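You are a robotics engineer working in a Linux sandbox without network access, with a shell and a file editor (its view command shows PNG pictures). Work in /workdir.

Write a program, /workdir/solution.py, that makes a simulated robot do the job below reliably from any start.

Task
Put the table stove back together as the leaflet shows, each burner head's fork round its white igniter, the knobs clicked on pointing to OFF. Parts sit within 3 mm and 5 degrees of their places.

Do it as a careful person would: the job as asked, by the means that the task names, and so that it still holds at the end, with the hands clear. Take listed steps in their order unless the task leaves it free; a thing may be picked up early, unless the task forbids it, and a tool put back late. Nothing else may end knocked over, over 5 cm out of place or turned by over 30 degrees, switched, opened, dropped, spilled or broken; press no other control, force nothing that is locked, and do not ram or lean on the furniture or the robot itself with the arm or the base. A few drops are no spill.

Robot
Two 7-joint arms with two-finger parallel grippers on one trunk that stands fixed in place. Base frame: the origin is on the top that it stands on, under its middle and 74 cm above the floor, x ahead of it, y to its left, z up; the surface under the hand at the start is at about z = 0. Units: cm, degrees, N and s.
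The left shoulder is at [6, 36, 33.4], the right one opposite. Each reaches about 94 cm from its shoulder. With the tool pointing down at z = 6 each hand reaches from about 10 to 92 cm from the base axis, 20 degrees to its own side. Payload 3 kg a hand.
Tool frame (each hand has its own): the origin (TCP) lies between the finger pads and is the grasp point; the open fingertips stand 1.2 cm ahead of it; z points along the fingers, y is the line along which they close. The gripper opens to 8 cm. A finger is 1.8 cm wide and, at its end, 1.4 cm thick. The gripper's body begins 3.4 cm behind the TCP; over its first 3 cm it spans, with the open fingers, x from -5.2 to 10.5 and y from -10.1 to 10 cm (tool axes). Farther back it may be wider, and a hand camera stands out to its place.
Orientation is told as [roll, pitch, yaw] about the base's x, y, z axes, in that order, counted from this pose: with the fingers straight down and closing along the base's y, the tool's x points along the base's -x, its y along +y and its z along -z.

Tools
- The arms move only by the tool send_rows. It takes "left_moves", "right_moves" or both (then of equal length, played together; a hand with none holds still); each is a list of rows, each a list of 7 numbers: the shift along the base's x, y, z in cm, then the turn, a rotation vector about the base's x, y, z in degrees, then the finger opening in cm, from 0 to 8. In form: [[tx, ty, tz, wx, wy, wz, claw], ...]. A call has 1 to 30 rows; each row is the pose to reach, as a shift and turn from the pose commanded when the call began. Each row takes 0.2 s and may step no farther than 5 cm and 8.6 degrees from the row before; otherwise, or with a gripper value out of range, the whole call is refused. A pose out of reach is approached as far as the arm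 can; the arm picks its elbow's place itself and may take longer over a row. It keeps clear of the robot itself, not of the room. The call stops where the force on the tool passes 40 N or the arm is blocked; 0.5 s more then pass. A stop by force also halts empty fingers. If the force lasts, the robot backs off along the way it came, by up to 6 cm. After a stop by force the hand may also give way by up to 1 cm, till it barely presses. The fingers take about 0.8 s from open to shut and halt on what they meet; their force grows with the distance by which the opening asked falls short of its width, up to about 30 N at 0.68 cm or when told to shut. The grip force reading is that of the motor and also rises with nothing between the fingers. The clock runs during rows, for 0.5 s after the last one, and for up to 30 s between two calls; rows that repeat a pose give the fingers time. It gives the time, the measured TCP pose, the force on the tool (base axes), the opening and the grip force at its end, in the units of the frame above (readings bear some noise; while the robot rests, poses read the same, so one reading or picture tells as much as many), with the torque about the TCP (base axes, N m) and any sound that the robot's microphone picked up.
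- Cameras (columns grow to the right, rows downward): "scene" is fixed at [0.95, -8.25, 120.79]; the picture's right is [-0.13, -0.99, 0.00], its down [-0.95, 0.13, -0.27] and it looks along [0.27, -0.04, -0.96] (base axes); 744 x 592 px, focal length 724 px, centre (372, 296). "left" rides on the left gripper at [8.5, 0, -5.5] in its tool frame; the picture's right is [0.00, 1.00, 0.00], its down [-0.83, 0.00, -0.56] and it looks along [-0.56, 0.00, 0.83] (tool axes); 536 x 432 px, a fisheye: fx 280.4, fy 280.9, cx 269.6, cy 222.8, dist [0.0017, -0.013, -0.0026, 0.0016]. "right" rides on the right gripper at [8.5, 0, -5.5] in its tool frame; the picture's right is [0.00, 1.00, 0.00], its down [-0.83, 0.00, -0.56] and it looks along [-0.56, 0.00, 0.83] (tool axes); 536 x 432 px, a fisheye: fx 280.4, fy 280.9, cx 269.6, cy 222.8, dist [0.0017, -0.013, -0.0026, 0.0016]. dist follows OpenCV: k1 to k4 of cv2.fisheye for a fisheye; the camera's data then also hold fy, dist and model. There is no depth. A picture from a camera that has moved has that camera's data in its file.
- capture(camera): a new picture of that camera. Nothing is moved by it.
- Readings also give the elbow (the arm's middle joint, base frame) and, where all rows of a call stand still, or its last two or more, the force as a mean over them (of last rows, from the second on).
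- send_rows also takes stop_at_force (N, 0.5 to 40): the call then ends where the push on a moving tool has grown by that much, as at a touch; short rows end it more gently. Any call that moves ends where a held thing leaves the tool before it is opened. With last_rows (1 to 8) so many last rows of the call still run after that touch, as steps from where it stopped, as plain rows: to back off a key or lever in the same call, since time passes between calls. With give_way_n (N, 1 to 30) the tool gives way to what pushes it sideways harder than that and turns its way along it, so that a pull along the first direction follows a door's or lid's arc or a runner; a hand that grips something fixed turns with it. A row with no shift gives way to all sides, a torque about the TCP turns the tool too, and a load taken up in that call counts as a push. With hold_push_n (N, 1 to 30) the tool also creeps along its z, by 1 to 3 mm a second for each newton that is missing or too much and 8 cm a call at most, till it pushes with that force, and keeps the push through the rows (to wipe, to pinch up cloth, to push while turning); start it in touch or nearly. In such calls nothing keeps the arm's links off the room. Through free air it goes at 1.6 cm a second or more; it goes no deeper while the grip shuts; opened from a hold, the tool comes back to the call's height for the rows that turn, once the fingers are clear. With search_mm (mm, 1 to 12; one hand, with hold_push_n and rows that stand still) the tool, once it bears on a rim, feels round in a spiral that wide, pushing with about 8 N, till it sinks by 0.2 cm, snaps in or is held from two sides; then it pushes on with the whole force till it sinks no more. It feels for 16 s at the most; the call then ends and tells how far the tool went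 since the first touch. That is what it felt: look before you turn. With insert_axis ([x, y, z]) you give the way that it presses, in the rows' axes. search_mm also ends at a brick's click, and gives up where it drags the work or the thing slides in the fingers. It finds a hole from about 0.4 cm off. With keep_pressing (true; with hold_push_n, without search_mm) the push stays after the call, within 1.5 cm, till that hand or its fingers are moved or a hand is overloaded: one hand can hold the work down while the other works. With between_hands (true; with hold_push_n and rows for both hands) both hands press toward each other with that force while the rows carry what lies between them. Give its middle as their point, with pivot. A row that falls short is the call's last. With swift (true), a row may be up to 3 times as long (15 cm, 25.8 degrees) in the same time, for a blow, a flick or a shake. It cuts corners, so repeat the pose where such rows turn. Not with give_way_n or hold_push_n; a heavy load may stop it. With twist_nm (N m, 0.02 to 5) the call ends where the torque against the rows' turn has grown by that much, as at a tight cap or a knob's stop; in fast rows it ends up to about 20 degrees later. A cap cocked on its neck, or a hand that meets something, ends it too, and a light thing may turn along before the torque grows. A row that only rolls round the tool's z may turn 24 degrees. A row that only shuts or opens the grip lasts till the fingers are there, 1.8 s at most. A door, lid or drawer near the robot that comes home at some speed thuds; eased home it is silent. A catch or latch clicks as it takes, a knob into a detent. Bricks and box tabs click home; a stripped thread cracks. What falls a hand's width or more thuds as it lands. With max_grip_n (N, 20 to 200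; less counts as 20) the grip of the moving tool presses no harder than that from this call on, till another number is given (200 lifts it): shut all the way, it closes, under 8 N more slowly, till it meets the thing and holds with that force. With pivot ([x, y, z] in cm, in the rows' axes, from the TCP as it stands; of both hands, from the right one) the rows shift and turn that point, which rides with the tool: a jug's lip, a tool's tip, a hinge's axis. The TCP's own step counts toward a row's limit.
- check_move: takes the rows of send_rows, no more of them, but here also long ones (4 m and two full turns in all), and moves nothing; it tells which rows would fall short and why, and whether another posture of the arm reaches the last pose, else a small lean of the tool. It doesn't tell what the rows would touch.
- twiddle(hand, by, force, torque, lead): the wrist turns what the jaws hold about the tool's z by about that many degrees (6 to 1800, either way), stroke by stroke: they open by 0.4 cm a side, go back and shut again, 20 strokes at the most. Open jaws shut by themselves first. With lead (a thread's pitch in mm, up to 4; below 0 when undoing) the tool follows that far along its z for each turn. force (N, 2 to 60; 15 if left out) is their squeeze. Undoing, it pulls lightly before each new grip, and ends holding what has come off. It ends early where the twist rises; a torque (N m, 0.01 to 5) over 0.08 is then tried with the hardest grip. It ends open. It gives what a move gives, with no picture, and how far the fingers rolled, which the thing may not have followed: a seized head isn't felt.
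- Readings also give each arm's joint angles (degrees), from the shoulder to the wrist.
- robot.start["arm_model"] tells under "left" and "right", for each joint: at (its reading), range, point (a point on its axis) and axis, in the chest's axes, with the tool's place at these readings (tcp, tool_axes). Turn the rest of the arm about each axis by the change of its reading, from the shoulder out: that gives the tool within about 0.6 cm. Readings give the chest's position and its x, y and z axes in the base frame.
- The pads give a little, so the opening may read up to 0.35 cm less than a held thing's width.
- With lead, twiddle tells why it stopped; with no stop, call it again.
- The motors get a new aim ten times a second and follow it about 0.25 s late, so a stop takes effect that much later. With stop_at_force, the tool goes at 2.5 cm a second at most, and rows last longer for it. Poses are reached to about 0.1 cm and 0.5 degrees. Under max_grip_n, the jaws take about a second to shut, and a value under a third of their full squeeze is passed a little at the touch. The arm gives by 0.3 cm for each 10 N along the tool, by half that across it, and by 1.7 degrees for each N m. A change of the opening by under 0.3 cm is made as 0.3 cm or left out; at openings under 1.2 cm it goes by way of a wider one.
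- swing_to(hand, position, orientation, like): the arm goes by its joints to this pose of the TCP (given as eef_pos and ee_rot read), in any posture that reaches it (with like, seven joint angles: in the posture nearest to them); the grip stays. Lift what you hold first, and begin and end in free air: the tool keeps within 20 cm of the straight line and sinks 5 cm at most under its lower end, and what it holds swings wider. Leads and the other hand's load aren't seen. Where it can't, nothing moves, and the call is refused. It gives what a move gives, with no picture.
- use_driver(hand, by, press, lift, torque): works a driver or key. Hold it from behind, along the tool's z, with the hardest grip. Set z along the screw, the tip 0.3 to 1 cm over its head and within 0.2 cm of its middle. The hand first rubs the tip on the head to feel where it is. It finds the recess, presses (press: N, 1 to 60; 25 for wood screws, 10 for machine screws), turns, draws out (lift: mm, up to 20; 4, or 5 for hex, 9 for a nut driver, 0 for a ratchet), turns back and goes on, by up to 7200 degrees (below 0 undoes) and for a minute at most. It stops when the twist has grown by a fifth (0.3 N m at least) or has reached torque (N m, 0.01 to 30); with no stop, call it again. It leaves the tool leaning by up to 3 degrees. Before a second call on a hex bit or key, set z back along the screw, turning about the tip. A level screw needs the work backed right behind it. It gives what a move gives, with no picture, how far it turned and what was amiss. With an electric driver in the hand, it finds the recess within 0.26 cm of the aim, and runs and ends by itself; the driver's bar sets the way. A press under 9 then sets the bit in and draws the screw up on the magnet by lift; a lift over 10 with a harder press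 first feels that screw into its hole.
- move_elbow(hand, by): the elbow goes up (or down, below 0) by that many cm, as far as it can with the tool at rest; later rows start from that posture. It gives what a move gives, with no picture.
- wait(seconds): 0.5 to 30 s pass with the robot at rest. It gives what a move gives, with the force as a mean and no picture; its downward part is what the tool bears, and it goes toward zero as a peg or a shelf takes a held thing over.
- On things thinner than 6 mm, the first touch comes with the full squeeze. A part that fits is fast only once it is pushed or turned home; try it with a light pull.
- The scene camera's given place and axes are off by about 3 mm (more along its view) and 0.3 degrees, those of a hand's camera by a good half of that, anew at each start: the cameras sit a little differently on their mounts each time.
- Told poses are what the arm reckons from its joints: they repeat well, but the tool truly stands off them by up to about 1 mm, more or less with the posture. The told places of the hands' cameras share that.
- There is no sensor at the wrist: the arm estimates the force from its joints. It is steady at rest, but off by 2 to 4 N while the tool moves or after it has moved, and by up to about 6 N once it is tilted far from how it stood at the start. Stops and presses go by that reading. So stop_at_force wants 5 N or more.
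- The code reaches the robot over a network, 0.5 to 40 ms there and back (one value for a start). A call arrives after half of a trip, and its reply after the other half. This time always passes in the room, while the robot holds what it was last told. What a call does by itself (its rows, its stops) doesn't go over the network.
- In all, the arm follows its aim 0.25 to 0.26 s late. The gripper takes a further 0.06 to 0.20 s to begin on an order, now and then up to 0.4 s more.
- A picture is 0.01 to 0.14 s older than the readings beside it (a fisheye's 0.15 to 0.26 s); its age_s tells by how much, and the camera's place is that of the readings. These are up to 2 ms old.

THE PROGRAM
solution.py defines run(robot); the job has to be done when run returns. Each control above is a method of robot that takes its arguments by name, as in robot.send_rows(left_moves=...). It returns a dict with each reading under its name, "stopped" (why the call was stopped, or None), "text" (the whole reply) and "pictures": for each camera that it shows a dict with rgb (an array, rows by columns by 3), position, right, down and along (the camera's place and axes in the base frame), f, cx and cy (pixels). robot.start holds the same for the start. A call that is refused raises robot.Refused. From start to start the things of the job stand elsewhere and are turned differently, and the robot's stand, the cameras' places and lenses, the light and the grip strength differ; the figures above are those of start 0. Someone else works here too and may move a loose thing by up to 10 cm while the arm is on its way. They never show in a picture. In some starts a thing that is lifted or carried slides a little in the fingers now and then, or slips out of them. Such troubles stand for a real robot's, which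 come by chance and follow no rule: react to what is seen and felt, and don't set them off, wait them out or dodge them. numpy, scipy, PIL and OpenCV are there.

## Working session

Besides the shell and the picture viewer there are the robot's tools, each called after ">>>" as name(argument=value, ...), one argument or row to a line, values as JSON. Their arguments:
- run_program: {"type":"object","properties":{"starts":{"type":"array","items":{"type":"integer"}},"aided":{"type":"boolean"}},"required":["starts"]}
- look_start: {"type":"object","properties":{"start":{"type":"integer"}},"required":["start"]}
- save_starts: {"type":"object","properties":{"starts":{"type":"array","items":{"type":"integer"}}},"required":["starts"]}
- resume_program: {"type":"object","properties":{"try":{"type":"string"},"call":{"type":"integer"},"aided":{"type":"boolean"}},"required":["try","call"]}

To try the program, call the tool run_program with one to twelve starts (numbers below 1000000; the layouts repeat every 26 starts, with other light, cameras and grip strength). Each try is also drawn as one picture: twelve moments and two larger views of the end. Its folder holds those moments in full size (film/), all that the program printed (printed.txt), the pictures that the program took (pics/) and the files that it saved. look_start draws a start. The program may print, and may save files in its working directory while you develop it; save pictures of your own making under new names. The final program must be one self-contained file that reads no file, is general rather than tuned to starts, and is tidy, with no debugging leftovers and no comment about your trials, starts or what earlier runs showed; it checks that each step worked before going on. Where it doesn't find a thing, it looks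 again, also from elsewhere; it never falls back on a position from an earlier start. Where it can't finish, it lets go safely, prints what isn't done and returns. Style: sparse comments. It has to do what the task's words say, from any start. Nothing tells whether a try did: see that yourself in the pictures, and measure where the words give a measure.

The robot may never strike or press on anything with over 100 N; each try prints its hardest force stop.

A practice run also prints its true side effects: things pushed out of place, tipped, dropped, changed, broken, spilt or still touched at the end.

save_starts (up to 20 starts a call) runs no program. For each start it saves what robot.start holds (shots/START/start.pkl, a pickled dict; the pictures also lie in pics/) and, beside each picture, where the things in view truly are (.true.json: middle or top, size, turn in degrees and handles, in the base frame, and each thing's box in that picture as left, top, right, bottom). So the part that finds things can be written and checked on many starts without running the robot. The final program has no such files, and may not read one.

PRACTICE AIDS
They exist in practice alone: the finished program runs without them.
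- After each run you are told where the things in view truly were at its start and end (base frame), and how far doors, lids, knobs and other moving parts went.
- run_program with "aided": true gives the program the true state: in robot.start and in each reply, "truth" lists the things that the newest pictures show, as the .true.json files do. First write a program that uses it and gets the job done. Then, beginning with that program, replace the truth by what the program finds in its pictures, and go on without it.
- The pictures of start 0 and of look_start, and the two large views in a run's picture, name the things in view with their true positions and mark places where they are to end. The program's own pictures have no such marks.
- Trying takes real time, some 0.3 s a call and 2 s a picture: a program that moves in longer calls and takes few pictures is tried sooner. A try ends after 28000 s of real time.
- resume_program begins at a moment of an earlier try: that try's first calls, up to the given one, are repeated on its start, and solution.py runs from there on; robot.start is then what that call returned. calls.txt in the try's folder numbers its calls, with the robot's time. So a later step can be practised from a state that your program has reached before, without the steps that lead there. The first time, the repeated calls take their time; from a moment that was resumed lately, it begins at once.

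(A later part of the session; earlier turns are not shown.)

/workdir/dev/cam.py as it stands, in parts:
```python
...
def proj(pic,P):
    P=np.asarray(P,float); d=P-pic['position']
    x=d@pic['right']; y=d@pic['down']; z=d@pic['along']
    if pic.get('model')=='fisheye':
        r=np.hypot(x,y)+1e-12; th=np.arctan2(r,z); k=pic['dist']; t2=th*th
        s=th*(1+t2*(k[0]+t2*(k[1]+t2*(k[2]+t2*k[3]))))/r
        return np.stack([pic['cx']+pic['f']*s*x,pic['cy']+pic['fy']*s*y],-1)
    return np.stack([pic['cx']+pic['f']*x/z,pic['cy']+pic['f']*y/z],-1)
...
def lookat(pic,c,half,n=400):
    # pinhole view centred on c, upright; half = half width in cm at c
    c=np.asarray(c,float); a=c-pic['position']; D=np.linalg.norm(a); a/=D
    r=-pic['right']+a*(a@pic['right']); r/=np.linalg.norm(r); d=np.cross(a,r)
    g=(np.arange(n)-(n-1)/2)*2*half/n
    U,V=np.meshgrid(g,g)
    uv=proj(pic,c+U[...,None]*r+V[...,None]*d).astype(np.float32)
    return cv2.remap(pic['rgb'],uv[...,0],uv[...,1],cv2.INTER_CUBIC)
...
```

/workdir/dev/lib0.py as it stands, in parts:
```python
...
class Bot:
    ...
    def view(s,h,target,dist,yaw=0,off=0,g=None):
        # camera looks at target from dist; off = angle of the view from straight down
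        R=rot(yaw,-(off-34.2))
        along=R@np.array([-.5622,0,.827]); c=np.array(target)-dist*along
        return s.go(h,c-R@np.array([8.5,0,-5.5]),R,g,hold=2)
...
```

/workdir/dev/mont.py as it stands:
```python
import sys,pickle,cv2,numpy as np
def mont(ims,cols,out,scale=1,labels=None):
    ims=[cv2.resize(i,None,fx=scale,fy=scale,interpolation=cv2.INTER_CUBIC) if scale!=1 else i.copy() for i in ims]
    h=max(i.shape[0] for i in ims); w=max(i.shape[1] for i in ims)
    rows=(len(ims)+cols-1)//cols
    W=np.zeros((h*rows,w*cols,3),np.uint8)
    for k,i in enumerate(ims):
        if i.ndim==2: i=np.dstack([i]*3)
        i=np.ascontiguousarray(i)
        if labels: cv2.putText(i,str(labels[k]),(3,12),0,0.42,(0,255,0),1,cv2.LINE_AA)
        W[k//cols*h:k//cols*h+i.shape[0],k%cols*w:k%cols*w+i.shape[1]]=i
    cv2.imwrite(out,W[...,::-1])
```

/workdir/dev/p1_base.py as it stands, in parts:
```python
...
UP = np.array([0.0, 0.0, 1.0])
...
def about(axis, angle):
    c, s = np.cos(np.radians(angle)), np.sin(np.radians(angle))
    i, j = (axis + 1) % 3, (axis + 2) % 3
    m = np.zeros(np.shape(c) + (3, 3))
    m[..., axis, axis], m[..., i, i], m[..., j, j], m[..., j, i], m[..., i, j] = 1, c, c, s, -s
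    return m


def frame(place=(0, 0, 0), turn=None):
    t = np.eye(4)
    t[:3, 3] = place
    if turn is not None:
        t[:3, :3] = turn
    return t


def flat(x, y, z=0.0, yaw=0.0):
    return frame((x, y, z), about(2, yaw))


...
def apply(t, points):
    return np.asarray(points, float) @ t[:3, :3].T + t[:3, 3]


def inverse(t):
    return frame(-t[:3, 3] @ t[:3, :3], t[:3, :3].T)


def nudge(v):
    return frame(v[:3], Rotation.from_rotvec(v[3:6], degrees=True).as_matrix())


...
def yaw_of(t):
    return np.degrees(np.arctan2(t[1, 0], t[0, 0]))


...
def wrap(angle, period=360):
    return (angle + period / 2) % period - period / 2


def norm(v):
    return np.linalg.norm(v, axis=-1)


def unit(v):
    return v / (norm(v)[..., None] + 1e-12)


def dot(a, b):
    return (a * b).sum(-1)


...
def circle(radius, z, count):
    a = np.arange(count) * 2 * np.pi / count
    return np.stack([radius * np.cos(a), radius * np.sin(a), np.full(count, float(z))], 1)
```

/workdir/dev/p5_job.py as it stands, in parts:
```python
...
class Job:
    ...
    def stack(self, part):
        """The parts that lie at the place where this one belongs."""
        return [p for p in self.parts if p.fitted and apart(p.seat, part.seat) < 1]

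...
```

```bash
cd /workdir; sed -e 's/| \[.*stopped in.*//; s/the force on the tool changed.*/FORCE/' runs/009_start2/printed.txt | cut -c1-170 | head -90
```

```text
PLAN large drip pan [22. 34.] right 225 (0, 6.4799999999999995, 0.42) 0 cpu 0.7 t 57.6
    send_rows t 69.1 z 1.67 F [0.0, -1.4, 0.2] gap 2.4 | None | []
  in hand [ 0.12  0.22 -4.25] 2.9 tilt 25 gap 0.31
lost
  lost [{'name': 'large drip pan', 'centre': [38.0, 18.3, 6.7], 'size': [13.2, 13.2, 1.4], 'yaw': -89.0, 'tilt': 0, 'foot_top_z': [6.0, 7.4]}]
PLAN large drip pan [38. 18.] right 225 (0, 6.4799999999999995, 0.42) 0 cpu 1.8 t 81.4
    send_rows t 90.8 z 9.28 F [0.3, -0.6, 2.2] gap 2.42 | stopped in row 3 (right hand): FORCE
the fingers met something at the large drip pan
PLAN large drip pan [38. 18.] right 210 (0, -6.4799999999999995, 0.42) 0 cpu 1.8 t 91.5
    send_rows t 101.1 z 7.62 F [-0.2, -1.3, 1.6] gap 2.42 | None | []
  in hand [-0.44  0.04 -0.4 ] -4.0 tilt 1 gap 0.13
  in hand [ 0.07 -0.03  0.  ] 0.2 tilt 2 gap 0.13
    send_rows t 114.6 z 9.32 F [1.5, -2.9, -2.3] gap 0.13 | stopped in row 11 (right hand): FORCE
VERIFY large drip pan [ 0.05 -0.2   0.  ] 0.0 tilt 0 [6.0, 7.4]
PLAN small drip pan [ 32. -33.] left 135 (0, -5.18, 0.42) 0 cpu 1.9 t 118.6
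    send_rows t 135.2 z 1.63 F [1.1, -0.1, -0.5] gap 2.44 | None | []
  in hand [-0.08  0.12 -0.16] -6.4 tilt 0 gap 0.26
  in hand [-0.01  0.03 -0.02] 0.6 tilt 0 gap 0.26
    send_rows t 151.0 z 7.78 F [1.0, -3.9, 0.2] gap 0.29 | stopped in row 19 (left hand): FORCE
VERIFY small drip pan [-0.05 -0.2   0.  ] 0.0 tilt 0 [6.0, 7.4]
PLAN large burner head [38. 54.] left 165 (0, 0, 0.2) 0 cpu 0.3 t 155.0
    send_rows t 168.8 z 1.40 F [0.9, 0.8, -0.5] gap 6.93 | None | []
  in hand [ 0.01 -0.08  0.03] 0.1 tilt 0 gap 5.17
  in hand [-0.04  0.01 -0.03] -0.0 tilt 0 gap 5.17
    send_rows t 183.9 z 9.37 F [0.4, 0.8, -0.6] gap 5.17 | stopped in row 6 (left hand): FORCE
VERIFY large burner head [ 0.1  -0.03 -0.5 ] 3.0 tilt 25 [5.7, 10.6]
PLAN small burner head [ 44. -22.] left 90 (0, -0.65, 0.2) -12 cpu 0.6 t 188.0
the small burner head has been moved
PLAN small burner head [ 40. -31.] left 150 (0, 0, 0.2) 0 cpu 0.5 t 196.5
    send_rows t 206.7 z 1.41 F [0.2, -1.0, -0.6] gap 5.48 | None | []
  in hand [-0.07 -0.06  0.04] -0.2 tilt 0 gap 3.92
  in hand [ 0.07  0.07 -0.02] 0.0 tilt 0 gap 3.92
    send_rows t 221.6 z 9.21 F [0.0, -1.9, -0.2] gap 3.92 | stopped in row 9 (left hand): FORCE
VERIFY small burner head [ 0.   -0.33  0.1 ] 3.0 tilt 0 [6.3, 8.1]
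PLAN large flame crown [ 15. -17.] left 90 (0, 0, 0.2) 0 cpu 1.0 t 225.6
    send_rows t 236.7 z 1.38 F [0.4, 0.5, -1.0] gap 7.11 | None | []
  in hand [-0.03 -0.12 -0.08] 0.0 tilt 0 gap 5.54
  in hand [-0.05  0.01  0.09] 0.0 tilt 0 gap 5.54
    send_rows t 249.8 z 9.51 F [-0.3, -0.8, 0.3] gap 5.54 | stopped in row 14 (left hand): FORCE
VERIFY large flame crown [ 0.05  0.   -0.2 ] 0.0 tilt 9 [7.4, 9.7]
PLAN small flame crown [16. 13.] right 270 (0, 0, 0.2) 0 cpu 0.7 t 253.8
    send_rows t 268.4 z 1.43 F [-0.1, -1.0, 0.9] gap 5.72 | None | []
  in hand [-0.15  0.01 -0.02] 0.0 tilt 0 gap 4.14
  in hand [ 0.05 -0.09 -0.02] 0.0 tilt 0 gap 4.14
    send_rows t 281.5 z 9.57 F [0.9, -2.1, 1.9] gap 4.14 | stopped in row 15 (right hand): FORCE
VERIFY small flame crown [ 0.05  0.2  -0.3 ] 0.0 tilt 13 [7.3, 9.8]
PLAN large burner cap [53. 48.] left 255 (0, 0, 0.45) 0 cpu 0.4 t 285.5
    send_rows t 297.3 z 1.70 F [0.4, -0.5, -1.8] gap 7.26 | None | []
  in hand [-0.05 -0.02  0.02] 0.0 tilt 0 gap 5.68
  in hand [-0.03  0.04 -0.03] 0.0 tilt 0 gap 5.63
    send_rows t 310.9 z 10.41 F [0.3, -0.1, -0.7] gap 5.63 | stopped in row 16 (left hand): FORCE
VERIFY large burner cap [ 0.15  0.2  -0.5 ] 0.0 tilt 9 [7.9, 10.5]
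PLAN small burner cap [ 58. -43.] right 60 (0, 0, 0.45) 0 cpu 0.4 t 314.9
    send_rows t 326.8 z 1.63 F [-0.4, -2.5, 0.9] gap 5.94 | None | []
  in hand [-0.   -0.05  0.03] 0.0 tilt 0 gap 4.25
  in hand [0.02 0.02 0.  ] 0.0 tilt 0 gap 4.25
    send_rows t 342.4 z 10.31 F [0.4, -0.8, 0.4] gap 4.25 | stopped in row 18 (right hand): FORCE
VERIFY small burner cap [ 0.15  0.3  -0.4 ] 0.0 tilt 12 [8.0, 10.5]
PLAN large pan support [41. 33.] right 0 (-4.300000000000001, 0, 4.1) 0 cpu 0.3 t 346.4
    send_rows t 357.7 z 5.34 F [0.8, -0.1, 0.1] gap 2.35 | None | []
  in hand [ -1.76  20.95 -12.54] -43.9 tilt 0 gap 0.0
lost
  lost [{'name': 'large pan support', 'centre': [41.3, 32.9, 2.6], 'size': [15.0, 15.0, 5.2], 'yaw': -89.0, 'tilt': 0, 'foot_top_z': [0.0, 5.2]}]
PLAN large pan support [41. 33.] right 0 (-4.300000000000001, 0, 4.1) 0 cpu 0.3 t 370.1
    send_rows t 381.1 z 5.28 F [-0.3, -1.0, 0.5] gap 2.44 | None | []
  in hand [ -1.75  20.92 -12.49] -43.9 tilt 0 gap 0.0
lost
  lost [{'name': 'large pan support', 'centre': [41.3, 32.9, 2.6], 'size': [15.0, 15.0, 5.2], 'yaw': -89.0, 'tilt': 0, 'foot_top_z': [0.0, 5.2]}]
PLAN large pan support [41. 33.] right 0 (-4.300000000000001, 0, 4.1) 0 cpu 0.3 t 393.8
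    send_rows t 404.5 z 5.32 F [1.0, -1.9, 0.5] gap 2.44 | None | []
  in hand [ -1.72  20.86 -12.55] -44.0 tilt 0 gap 0.0
lost
  lost [{'name': 'large pan support', 'centre': [41.3, 32.9, 2.6], 'size': [15.0, 15.0, 5.2], 'yaw': -89.0, 'tilt': 0, 'foot_top_z': [0.0, 5.2]}]
PLAN large pan support [41. 33.] right 0 (-4.300000000000001, 0, 4.1) 0 cpu 0.3 t 417.4
    send_rows t 427.9 z 5.27 F [1.4, 0.0, 1.0] gap 2.44 | None | []
  in hand [ -1.78  20.85 -12.45] -44.2 tilt 0 gap 0.0
lost
  lost [{'name': 'large pan support', 'centre': [41.3, 32.9, 2.6], 'size': [15.0, 15.0, 5.2], 'yaw': -89.0, 'tilt': 0, 'foot_top_z': [0.0, 5.2]}]
PLAN small pan support [ 61. -30.] right 180 (-3.6, 0, 4.1) 0 cpu 0.2 t 440.7
    send_rows t 451.2 z 6.48 F [0.9, -2.0, 0.3] gap 2.42 | stopped in row 5 (right hand): FORCE
the fingers met something at the small pan support
PLAN small pan support [ 61. -30.] right 180 (-3.6, 0, 4.1) 0 cpu 0.2 t 451.9
    send_rows t 459.9 z 6.46 F [1.7, -1.6, 1.7] gap 2.42 | stopped in row 5 (right hand): FORCE
the fingers met something at the small pan support
PLAN small pan support [ 61. -30.] right 180 (-3.6, 0, 4.1) 0 cpu 0.2 t 460.6
    send_rows t 469.1 z 6.46 F [1.2, -1.6, 1.6] gap 2.42 | stopped in row 4 (right hand): FORCE
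the fingers met something at the small pan support
PLAN small pan support [ 61. -30.] right 180 (-3.6, 0, 4.1) 0 cpu 0.2 t 469.8
    send_rows t 477.6 z 6.48 F [0.1, -1.8, 0.5] gap 2.42 | stopped in row 5 (right hand): FORCE
the fingers met something at the small pan support
```

View /workdir/runs/009_start2/film.png

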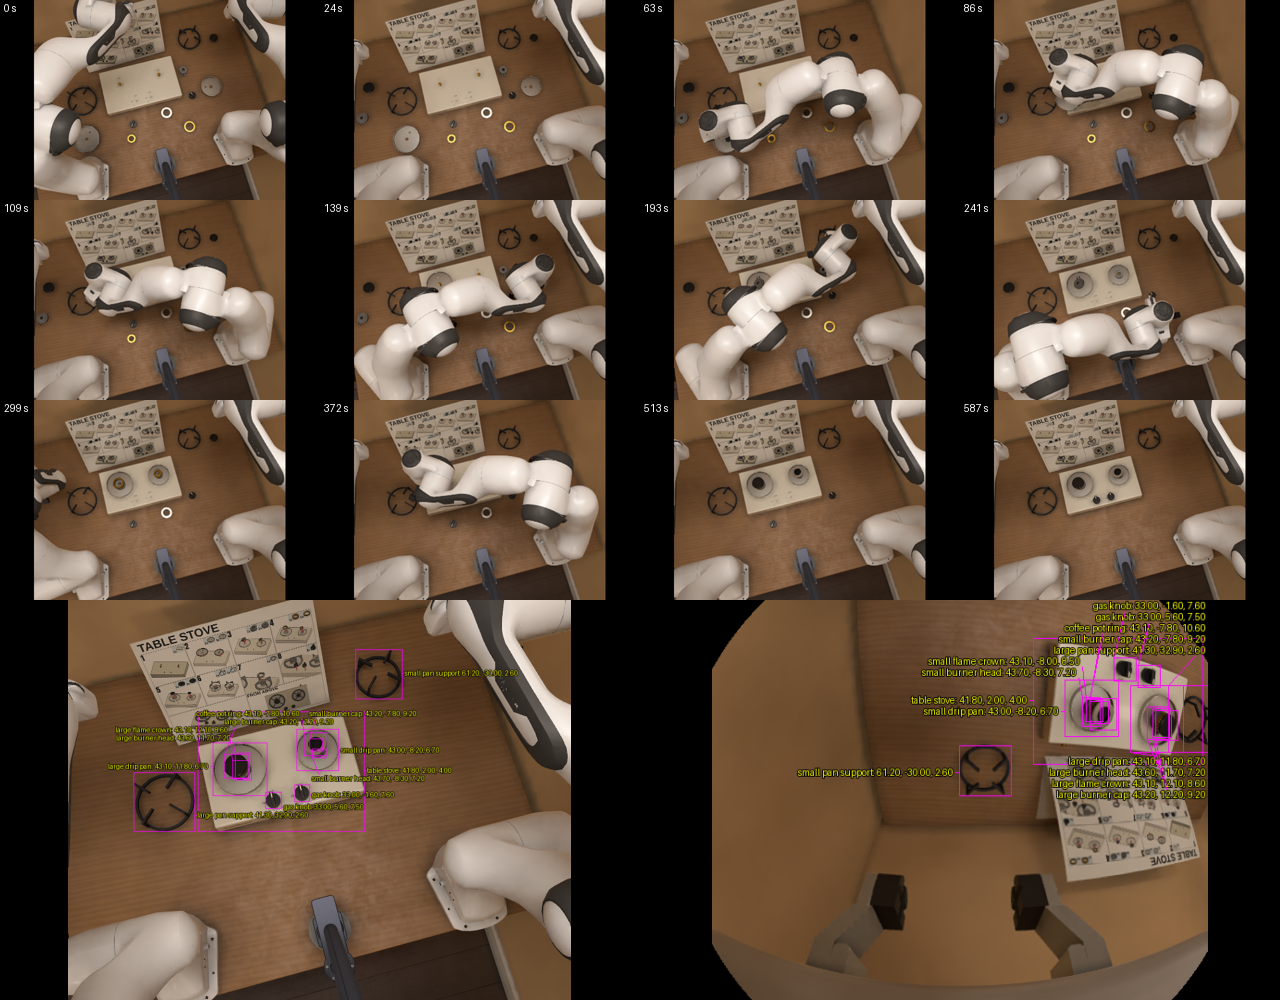

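```bash
cd /workdir; cat > dev/logs.py <<'E'
import pickle,cv2,numpy as np,glob
def load(run):
    d=glob.glob(f'/workdir/runs/*{run}*')
    assert len(d)==1,d
    L=pickle.load(open(d[0]+'/log.pkl','rb'))
    for e in L:
        if 'png' in e.get('pic',{}): e['pic']['rgb']=cv2.imdecode(e['pic'].pop('png'),1)
    return L
E
python3 - <<'E'
import sys; sys.path.insert(0,'/workdir/dev')
from logs import *; from cam import *; from mont import mont
L=load('009_start2')
print([(i,e['tag'],(e['part'] or '')[:12]) for i,e in enumerate(L)][:48])
idx=[13,14,21,22,26,27,31,32,33]
mont([gam(L[i]['pic']['rgb'][::-1,::-1],.7) for i in idx],3,'/tmp/a.png',1,[f"{i} {L[i]['tag']}" for i in idx])
E
```

```text
[(0, 'survey', ''), (1, 'survey', ''), (2, 'survey', ''), (3, 'survey', ''), (4, 'survey', ''), (5, 'survey', ''), (6, 'stove', ''), (7, 'stove', ''), (8, 'stove', ''), (9, 'stove', ''), (10, 'stove', ''), (11, 'stove', ''), (12, 'locate', 'large drip p'), (13, 'locate', 'large drip p'), (14, 'sight', 'large drip p'), (15, 'lost', 'large drip p'), (16, 'lost', 'large drip p'), (17, 'locate', 'large drip p'), (18, 'locate', 'large drip p'), (19, 'locate', 'large drip p'), (20, 'locate', 'large drip p'), (21, 'sight', 'large drip p'), (22, 'inspect', 'large drip p'), (23, 'verify', 'large drip p'), (24, 'locate', 'small drip p'), (25, 'locate', 'small drip p'), (26, 'sight', 'small drip p'), (27, 'inspect', 'small drip p'), (28, 'verify', 'small drip p'), (29, 'locate', 'large burner'), (30, 'locate', 'large burner'), (31, 'sight', 'large burner'), (32, 'inspect', 'large burner'), (33, 'verify', 'large burner'), (34, 'locate', 'small burner'), (35, 'locate', 'small burner'), (36, 'locate', 'small burner'), (37, 'locate', 'small burner'), (38, 'sight', 'small burner'), (39, 'inspect',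 'small burner'), (40, 'verify', 'small burner'), (41, 'locate', 'large flame '), (42, 'locate', 'large flame '), (43, 'sight', 'large flame '), (44, 'inspect', 'large flame '), (45, 'verify', 'large flame '), (46, 'locate', 'small flame '), (47, 'locate', 'small flame ')]
```

View /tmp/a.png

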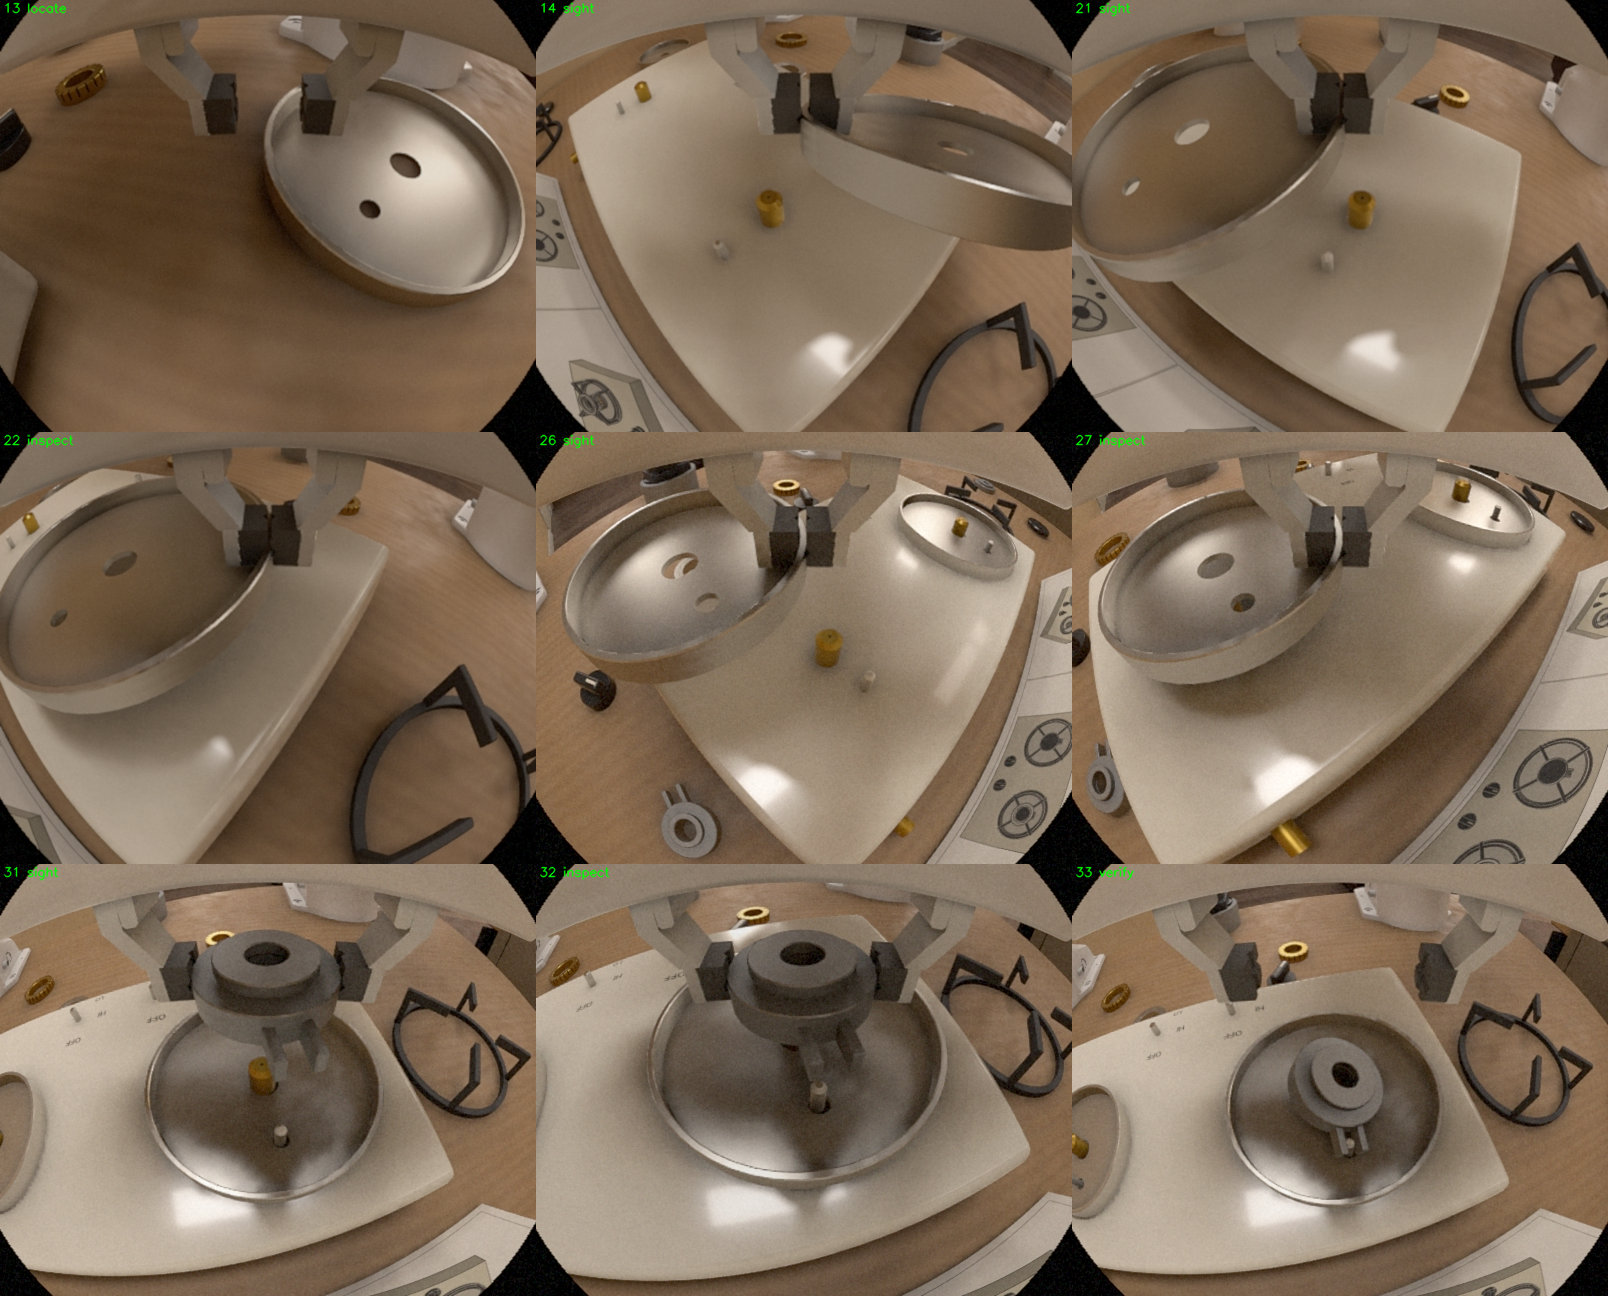

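```bash
cd /workdir; python3 - <<'E'
import sys; sys.path.insert(0,'/workdir/dev')
from logs import *; from cam import *; from mont import mont
L=load('009_start2')
ims=[];lab=[]
def add(i,c,h,l): ims.append(gam(lookat(L[i]['pic'],c,h,260),.6)); lab.append(f'{i} {l}')
def cen(e): 
    c=[t['centre'] for t in e['truth'] if t['name']==e['part']]
    return min(c,key=lambda c:np.linalg.norm(np.array(c)-e['tool'][:3,3]))
for i,e in enumerate(L):
    if e['part'] in('coffee pot ring',) and e['tag'] in('locate','sight'): add(i,cen(e),3.6,e['tag'])
for i,e in enumerate(L):
    if e['part'] in('gas knob',) and e['tag'] in('locate','sight','verify'): add(i,cen(e),2.6,e['tag'])
for i,e in enumerate(L):
    if e['part'] in('gas knob',) and e['tag'] in('sight','inspect'): add(i,(33.05,2+e['seat'][1,3],6.6),1.4,'spindle')
for i in (14,21,26,31): add(i,(43.05,11.8 if i!=26 else -8.2,7),1.6,'jet')
for i in (21,32): add(i,(46.35,11.8,7),1.4,'ign')
for i in (31,33,38): add(i,cen(L[i]),3.8,'head')
mont(ims,6,'/tmp/a.png',1,lab)
E
```

```text
(no output)
```

View /tmp/a.png

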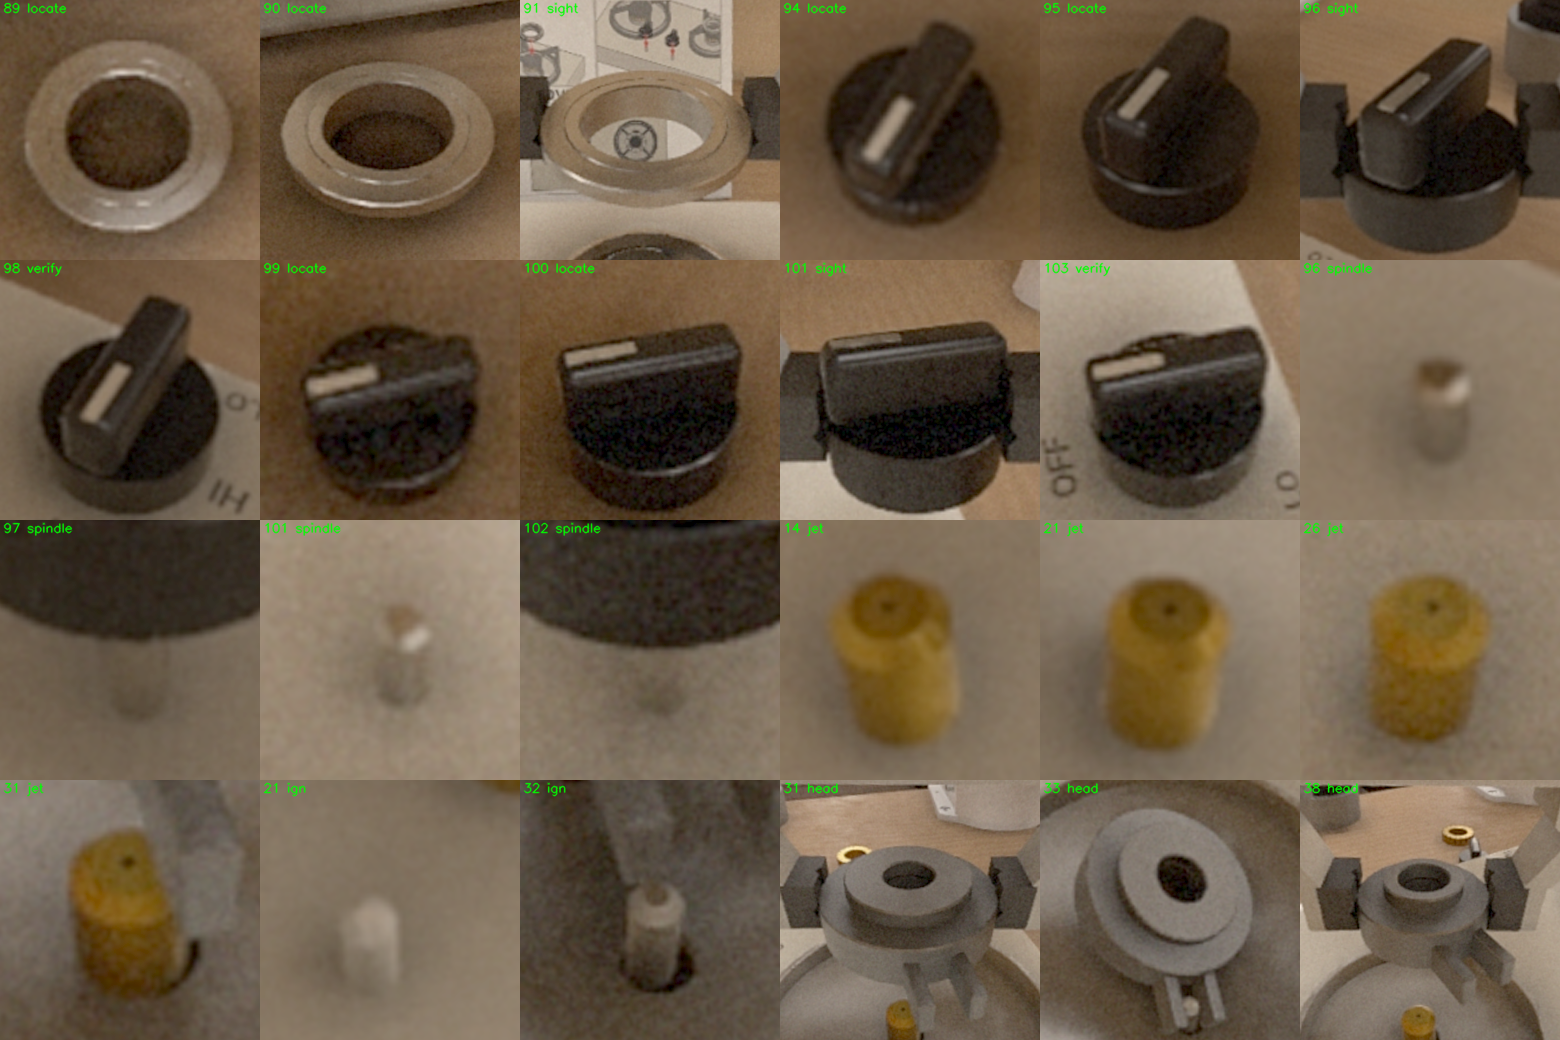

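```bash
cd /workdir; cat > dev/p1v_vision.py <<'E'
# ---------------------------------------------------------------- shapes and their edges in pictures

class Ring:
    """An upright tube. Without wall thickness it is just a bore."""

    def __init__(self, inner, outer, bottom, top, bevel=0.0, x=0.0, y=0.0):
        self.inner, self.outer, self.bottom, self.top, self.bevel = inner, outer, bottom, top, bevel
        self.middle = np.array([x, y, 0.0])

    def edges(self, eye):
        """Rows of point, the two faces' normals, bevel."""
        rows = []
        for radius, out in [(self.inner, -1)] * (self.inner > 0) + [(self.outer, 1)] * (self.outer > self.inner):
            radial = circle(1, 0, 12 + 8 * int(radius * 2.1))
            for z, up in ((self.top, 1), (self.bottom, -1)):
                rows.append(np.column_stack([self.middle + radius * radial + z * UP, out * radial, 0 * radial + up * UP,
                                             np.full(len(radial), self.bevel * (out > 0 and up > 0))]))
        away = (eye - self.middle) * (1, 1, 0)
        if self.inner < self.outer < norm(away):
            for side in (1, -1):
                turn = side * np.degrees(np.arccos(self.outer / norm(away)))
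                at, front, back = (about(2, turn + side * a) @ unit(away) for a in (0, -45, 45))
                for z in np.linspace(self.bottom, self.top - self.bevel, 3 + int((self.top - self.bottom) * 4.1))[1:-1]:
                    rows.append([*(self.middle + self.outer * at + z * UP), *front, *back, 0])
        return np.vstack(rows)

    def hides(self, points, rays, margin):
        if self.inner >= self.outer:
            return np.zeros(len(points), bool)
        p, d = (points - self.middle)[:, :2], rays[:, :2]
        ends = (np.array([[self.bottom - margin], [self.top + margin]]) - points[:, 2]) / (rays[:, 2] + 1e-9)
        a, b = np.maximum(ends.min(0), 0), np.minimum(ends.max(0), 1)
        near, first, last = (norm(p + t[:, None] * d) for t in (np.clip(-dot(p, d) / (dot(d, d) + 1e-9), a, b), a, b))
        return (a < b) & (near < self.outer + margin) & (np.maximum(first, last) > self.inner - margin)


class Box:
    def __init__(self, xs, ys, zs, bevel=0.0, yaw=0.0):
        self.bounds, self.bevel, self.turn = np.sort([xs, ys, zs]).T, bevel, about(2, yaw)

    def edges(self, eye):
        rows = []
        for i, a, b in product(range(3), (0, 1), (0, 1)):
            j, k = (i + 1) % 3, (i + 2) % 3
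            low, high = self.bounds[:, i] + (self.bevel, -self.bevel)
            along = np.linspace(low, high, 2 + min(int((high - low) * 3.3), 50))[1:-1]
            row = np.zeros((len(along), 10))
            row[:, i], row[:, j], row[:, k] = along, self.bounds[a, j], self.bounds[b, k]
            row[:, 3 + j], row[:, 6 + k] = 2 * a - 1, 2 * b - 1
            row[:, 9] = self.bevel * (row[:, 5] + row[:, 8] >= 0)
            rows.append(row)
        rows = np.vstack(rows)
        return np.column_stack([(rows[:, :9].reshape(-1, 3, 3) @ self.turn.T).reshape(-1, 9), rows[:, 9]])

    def hides(self, points, rays, margin):
        ends = (self.bounds + [[-margin], [margin]] - (points @ self.turn)[:, None]) / (rays @ self.turn + 1e-9)[:, None]
        return np.maximum(ends.min(1).max(1), 0) < np.minimum(ends.max(1).min(1), 1)


def outline(shape, eye):
    """Points of a shape's edges as they show from the eye, their directions and how much they count."""
    rows = np.vstack([solid.edges(eye) for solid in shape])
    corner, one, two, bevel = rows[:, :3], rows[:, 3:6], rows[:, 6:9], rows[:, 9:]
    along, ray = np.cross(one, two), unit(eye - corner)
    facing = (dot(one, ray) > 0.02).astype(int) + (dot(two, ray) > 0.02)
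    grazing = unit(np.cross(along, ray))
    normal = np.where(facing[:, None] == 1, grazing * np.sign(dot(grazing, one + two))[:, None], unit(one + two))
    points = corner + bevel * (normal - one - two)
    weight = np.choose(facing, (0.0, 1.0, 0.4)) * (abs(dot(along, ray)) < 0.97)
    lifted = corner + 0.02 * normal
    for solid in shape:
        weight[solid.hides(lifted, eye - lifted, -0.015)] = 0
    return points, along, weight


def gripper_shape(gap):
    half = gap / 2
    return [Box((-2.6, 2.6), (-10.3, 10.3), (-12, -3.3))] + [
        Box((-0.92, 0.92), (side * (half + a), side * (half + b)), zs)
        for side in (1, -1) for a, b, zs in ((-0.05, 1.45, (-0.9, 1.22)), (0.9, 2.6, (-1.7, 0.2)), (1.5, 3.4, (-3.4, -1.3)))]


class View:
    """A picture from a hand's camera."""

    def __init__(self, picture, tool, gap, mount):
        axes = Rotation.from_matrix(np.column_stack([picture[k] for k in ("right", "down", "along")])).as_matrix()
        self.told = frame(picture["position"], axes)
        self.camera, self.tool = self.told @ mount, tool
        self.centre, self.focal = np.array([picture["cx"], picture["cy"]]), np.array([picture["f"], picture["fy"]])
        self.bend = np.append(picture["dist"][::-1], 1)
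        self.screens = [(gripper_shape(gap), tool)]
        self.image = cv2.GaussianBlur(np.sqrt(np.asarray(picture["rgb"], np.float32) / 255), (0, 0), 0.7)
        gx, gy = (cv2.Sobel(self.image, -1, *d, scale=1 / 8) for d in ((1, 0), (0, 1)))
        self.tensor = np.dstack([dot(gx, gx), dot(gx, gy), dot(gy, gy)])
        self.grain = np.sqrt(np.median(self.tensor[60:280, 100:-100, ::2].sum(-1)))
        self.faint = 1.5 * self.grain + 0.002
        self.fields = {}

    def pixels(self, seen):
        """Where points, given in the camera's frame, lie in the picture."""
        r = norm(seen[..., :2]) + 1e-9
        angle = np.arctan2(r, seen[..., 2])
        return self.centre + self.focal * seen[..., :2] * (angle * np.polyval(self.bend, angle ** 2) / r)[..., None]

    def project(self, points):
        return self.pixels(apply(inverse(self.camera), points))

    def inside(self, pixels):
        size = np.array(self.image.shape[1::-1])
        return ((pixels > 4) & (pixels < size - 5)).all(-1) & (norm(pixels - self.centre) < 0.52 * size[0])

    def scale(self, point):
        """Pixels to the centimetre at a point."""
        return self.focal[0] / norm(point - self.camera[:3, 3])

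    def sees(self, points, screens=()):
        seen = self.inside(self.project(points))
        for shape, pose in self.screens + list(screens):
            local, eye = apply(inverse(pose), points), apply(inverse(pose), self.camera[:3, 3])
            for solid in shape:
                seen &= ~solid.hides(local, eye - local, 0.08)
        return seen

    def field(self, blur):
        """Direction and certainty of the edge at each pixel."""
        if blur not in self.fields:
            xx, xy, yy = np.moveaxis(cv2.GaussianBlur(self.tensor, (0, 0), blur), -1, 0)
            self.fields[blur] = np.dstack([xx - yy, 2 * xy]) / (xx + yy + self.faint ** 2)[..., None]
        return self.fields[blur]


def sample(image, pixels):
    where = pixels.reshape(-1, pixels.shape[-2], 2).astype(np.float32)
    return cv2.remap(image, where, None, cv2.INTER_LINEAR).reshape(pixels.shape[:-1] + image.shape[2:])


class Trace:
    """The edges of a shape that a view should show, with the shape near the given pose."""

    def __init__(self, view, shape, pose, screens=(), most=900):
        points, along, weight = outline(shape, apply(inverse(pose), view.camera[:3, 3]))
        whole = weight.sum()
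        keep = np.flatnonzero((weight > 0) & view.sees(apply(pose, points), screens))
        self.share = weight[keep].sum() / (whole + 1e-9)
        keep = keep[np.linspace(0, len(keep) - 1, min(most, len(keep))).astype(int)]
        self.view, self.points, self.along, self.weight = view, points[keep], along[keep], weight[keep]

    def lines(self, relative):
        """Pixels and normals of the edges, for poses of the shape in the camera's frame."""
        turn, place = np.swapaxes(relative[..., :3, :3], -1, -2), relative[..., None, :3, 3]
        pixels = self.view.pixels(self.points @ turn + place)
        ahead = unit(self.view.pixels((self.points + 0.01 * self.along) @ turn + place) - pixels)
        return pixels, ahead[..., ::-1] * (1, -1)

    def scores(self, poses, blur=0.8):
        """How well the picture's edges agree with each pose, from 0 to 1."""
        if len(self.points) < 8:
            return np.zeros(poses.shape[:-2])
        pixels, normal = self.lines(inverse(self.view.camera) @ poses)
        doubled = np.stack([normal[..., 0] ** 2 - normal[..., 1] ** 2, 2 * normal[..., 0] * normal[..., 1]], -1)
        return dot(sample(self.view.field(blur), pixels), doubled) @ self.weight / self.weight.sum()

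    def snap(self, relative, reach):
        """Tie each point to the likeliest edge within reach pixels."""
        pixels, self.normal = self.lines(relative)
        self.found, self.trust = pixels, np.zeros(len(pixels))
        if len(pixels):
            steps = np.arange(-reach - 1, reach + 1.1, 0.5)
            line = pixels[:, None] + steps[:, None] * self.normal[:, None]
            side = (self.normal[:, ::-1] * (1.2, -1.2))[:, None]
            colour = sum(sample(self.view.image, line + k * side) for k in (-1, 0, 1)) / 3
            slope = norm(colour[:, 2:] - colour[:, :-2])
            before, at, after, steps = slope[:, :-2], slope[:, 1:-1], slope[:, 2:], steps[2:-2]
            trust = ((at >= before) & (at > after)) * at ** 2 / (at ** 2 + self.view.faint ** 2)
            best = np.arange(len(at)), (trust * at ** 0.3 * np.exp(-(steps / reach) ** 2)).argmax(1)
            fine = 0.25 * (before - after)[best] / np.minimum((before - 2 * at + after)[best], -1e-9)
            self.found = pixels + (steps[best[1]] + fine.clip(-0.25, 0.25))[:, None] * self.normal
            self.trust = trust[best] * self.weight

    def misses(self, relative):
        return dot(self.view.pixels(apply(relative, self.points)) - self.found, self.normal)


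def adjust(traces, relatives, spread, start, reaches):
    """Fit the numbers v, from which relatives(v) makes each trace's pose in its camera's frame, to the edges."""
    spread, v = np.asarray(spread, float), np.array(start, float)
    free = np.flatnonzero(spread)

    def misses(v):
        return np.concatenate([trace.misses(relative) for trace, relative in zip(traces, relatives(v))])

    for reach in reaches:
        for trace, relative in zip(traces, relatives(v)):
            trace.snap(relative, reach)
        trust, miss = np.concatenate([trace.trust for trace in traces]), misses(v)
        slope = np.column_stack([(misses(v + 1e-3 * np.eye(len(v))[i]) - miss) / 1e-3 for i in free])
        step, prior = np.zeros(len(free)), spread[free] ** -2
        for _ in range(6):
            weighted = slope.T * trust / (1 + ((miss + slope @ step) / (0.3 * reach)) ** 2) * 0.3
            step = -np.linalg.solve(weighted @ slope + np.diag(prior), weighted @ miss + prior * v[free])
        v[free] += step
    return v


def refine(views, shape, pose, spread, screens=(), start=None, reaches=(3, 2, 1.5, 1.5)):
    """Fit a shape's pose; spread tells how far it may be off along and about its own axes. Gives pose and score."""
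    v = np.zeros(6) if start is None else start
    traces = [Trace(view, shape, pose @ nudge(v), screens) for view in views]
    v = adjust(traces, lambda v: [inverse(view.camera) @ pose @ nudge(v) for view in views], spread, v, reaches)
    pose = pose @ nudge(v)
    counts = [trace.weight.sum() + 1e-9 for trace in traces]
    return pose, np.average([trace.scores(pose) for trace in traces], weights=counts)


E
cat > dev/p2_shapes.py <<'E'
def pan_shape(head, pan, d=(0.25, 0.3, 0.8, 0.43, 1.4, 0.05, 0)):
    wall, floor, hole, hole2, h, bev, dr = d
    pan += dr
    return [Ring(pan - wall, pan, 0, h, bev), Ring(hole, pan - wall, 0, floor), Ring(hole2, hole2, 0, floor, x=head + 0.6)]
def head_shape(head, d=(0.8, 1.3, 0.9, 1.8, 0.35, 0.7, 0.9, 1.3, 0.03, 0)):
    bore, h, step, top, gap, wide, tall, long, bev, dr = d
    return [Ring(bore, head + dr, 0, h, bev), Ring(bore, head - step, h, top, bev)] + [Box((head - 0.2, head + long), (s * gap, s * wide), (0, tall)) for s in (1, -1)]
def crown_shape(head, d=(0.8, 0.1, 1.2, 0.05)):
    return [Ring(head - d[0], head + d[1], 0, d[2], d[3])]
def cap_shape(head, d=(0.2, 0.6, 1.4, 0.15, 0.9)):
    return [Ring(0, head + d[0], d[1], d[2], d[3]), Ring(0, head - d[4], 0, d[1])]
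def support_shape(head, pan, d=(0.25, 0.9, 0.6, 0.25, 4.2, 5.2, 0.45, 0.25, 0.9)):
    ri, ro, h, half, under, top, tip, pi, po = d
    return [Ring(pan + ri, pan + ro, 0, h)] + [Box(xs, (-half, half), zs, yaw=yaw) for yaw in range(45, 360, 90)
        for xs, zs in (((pan + pi, pan + po), (h, under)), ((head + tip, pan + po), (under, top)))]
def ring_shape(d=(1.65, 2.8, 0.8, 1.2, 0.05, 2.2)):
    return [Ring(d[0], d[1], d[2], d[3], d[4]), Ring(d[0], d[5], 0, d[2])]
def knob_shape(d=(1.8, 1.2, 0.08, 1.7, 0.5, 2.8, 0.2, 0.2, 1.5, 0.15)):
    r, h, bev, long, half, top, fb, s0, s1, sw = d
    return [Ring(0, r, 0, h, bev), Box((-long, long), (-half, half), (h, top), fb), Box((s0, s1), (-sw, sw), (top, top + 0.02))]
E
cat > dev/vis.py <<'E'
import sys; sys.path.insert(0,'/workdir/dev')
for f in ('p1_base','p1v_vision','p2_shapes'): exec(open(f'/workdir/dev/{f}.py').read())
from logs import load
from mont import mont
import cam
def truth_pose(t):
    p = flat(t['centre'][0], t['centre'][1], t['foot_top_z'][0], t['yaw'] + 90)
    if 'head' in t['name']: p = p @ flat(-0.65, 0)
    if 'table stove' in t['name']: p = p @ flat(-0.75, 0)
    return p
def mkview(e,mount=np.eye(4)): return View(e['pic'],e['tool'],e['gap'],mount)
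def draw(view,shape,pose,screens=(),size=300,snap=False):
    t=Trace(view,shape,pose,screens); rel=inverse(view.camera)@pose; px,n=t.lines(rel)
    lo,hi=px.min(0)-8,px.max(0)+8; c=(lo+hi)/2; k=size/(hi-lo).max()
    M=np.array([[-k,0,size/2+k*c[0]],[0,-k,size/2+k*c[1]]])
    im=(cv2.warpAffine(view.image,M,(size,size),flags=cv2.INTER_CUBIC).clip(0,1)*255).astype(np.uint8)
    for p,w in zip(px,t.weight):
        q=M@np.append(p,1); cv2.circle(im,(int(q[0]*16),int(q[1]*16)),12,(0,255,0) if w>.5 else (255,0,255),-1,cv2.LINE_AA,4)
    return im
def shape_of(name):
    head,pan=(2.7,6.6) if 'large' in name else (2.0,5.3)
    if 'drip' in name: return lambda *a:pan_shape(head,pan,*a), pan_shape
    if 'head' in name: return lambda *a:head_shape(head,*a), head_shape
    if 'crown' in name: return lambda *a:crown_shape(head,*a), crown_shape
    if 'cap' in name: return lambda *a:cap_shape(head,*a), cap_shape
    if 'support' in name: return lambda *a:support_shape(head,pan,*a), support_shape
    if 'ring' in name: return ring_shape, ring_shape
    return knob_shape, knob_shape
def tnear(e,name,p=None):
    c=[t for t in e['truth'] if t['name']==name]
    p=e['tool'][:3,3] if p is None else p
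    return min(c,key=lambda t:norm(np.array(t['centre'])-p)) if c else None
E
cat > /tmp/a.py <<'E'
exec(open('/workdir/dev/vis.py').read())
import time
L=load('009_start2'); ims=[];lab=[]; done={}
for i,e in enumerate(L):
    if e['tag']=='locate' and e['tool'][2,3]<9 : done[e['part']]=i
for n,i in done.items():
    e=L[i]; v=mkview(e); t=tnear(e,n); sh=shape_of(n)[0](); t0=time.time()
    p,s=refine([v],sh,truth_pose(t),(.3,.3,.2,0,0,3),reaches=(5,4,3,2,1.5))
    print(n,e['cam'],np.round((p-truth_pose(t))[:3,3],2),round(wrap(yaw_of(p)-t['yaw']-90),1),round(s,2),'%.3f %.4f'%(time.time()-t0,v.grain))
    ims.append(draw(v,sh,p,size=390)); lab.append(n)
mont(ims,4,'/tmp/a.png',1,lab)
E
python3 /tmp/a.py
```

```text
large drip pan right [ 0.2   0.13 -0.16] -0.3 0.74 0.017 0.0061
small drip pan left [-0.04  0.13 -0.12] 0.1 0.62 0.014 0.0111
large burner head left [-0.11  0.1  -0.11] 0.4 0.46 0.013 0.0091
small burner head left [-0.07  0.09  0.15] 2.3 0.33 0.013 0.0102
large flame crown left [-0.05 -0.02 -0.1 ] -0.0 0.47 0.011 0.0091
small flame crown right [ 0.09 -0.01  0.  ] 0.0 0.18 0.010 0.0063
large burner cap left [ 0.03 -0.03 -0.15] 0.0 0.36 0.009 0.0096
small burner cap right [ 0.13 -0.23 -0.02] -0.0 0.57 0.010 0.0063
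large pan support right [-0.06 -0.03  0.24] 0.2 0.68 0.021 0.0056
small pan support right [0.1  0.   0.25] 1.8 0.64 0.020 0.0062
coffee pot ring left [ 0.19  0.   -0.28] 0.0 0.54 0.012 0.0090
gas knob left [-0.02  0.06 -0.16] -0.0 0.67 0.010 0.0101
```

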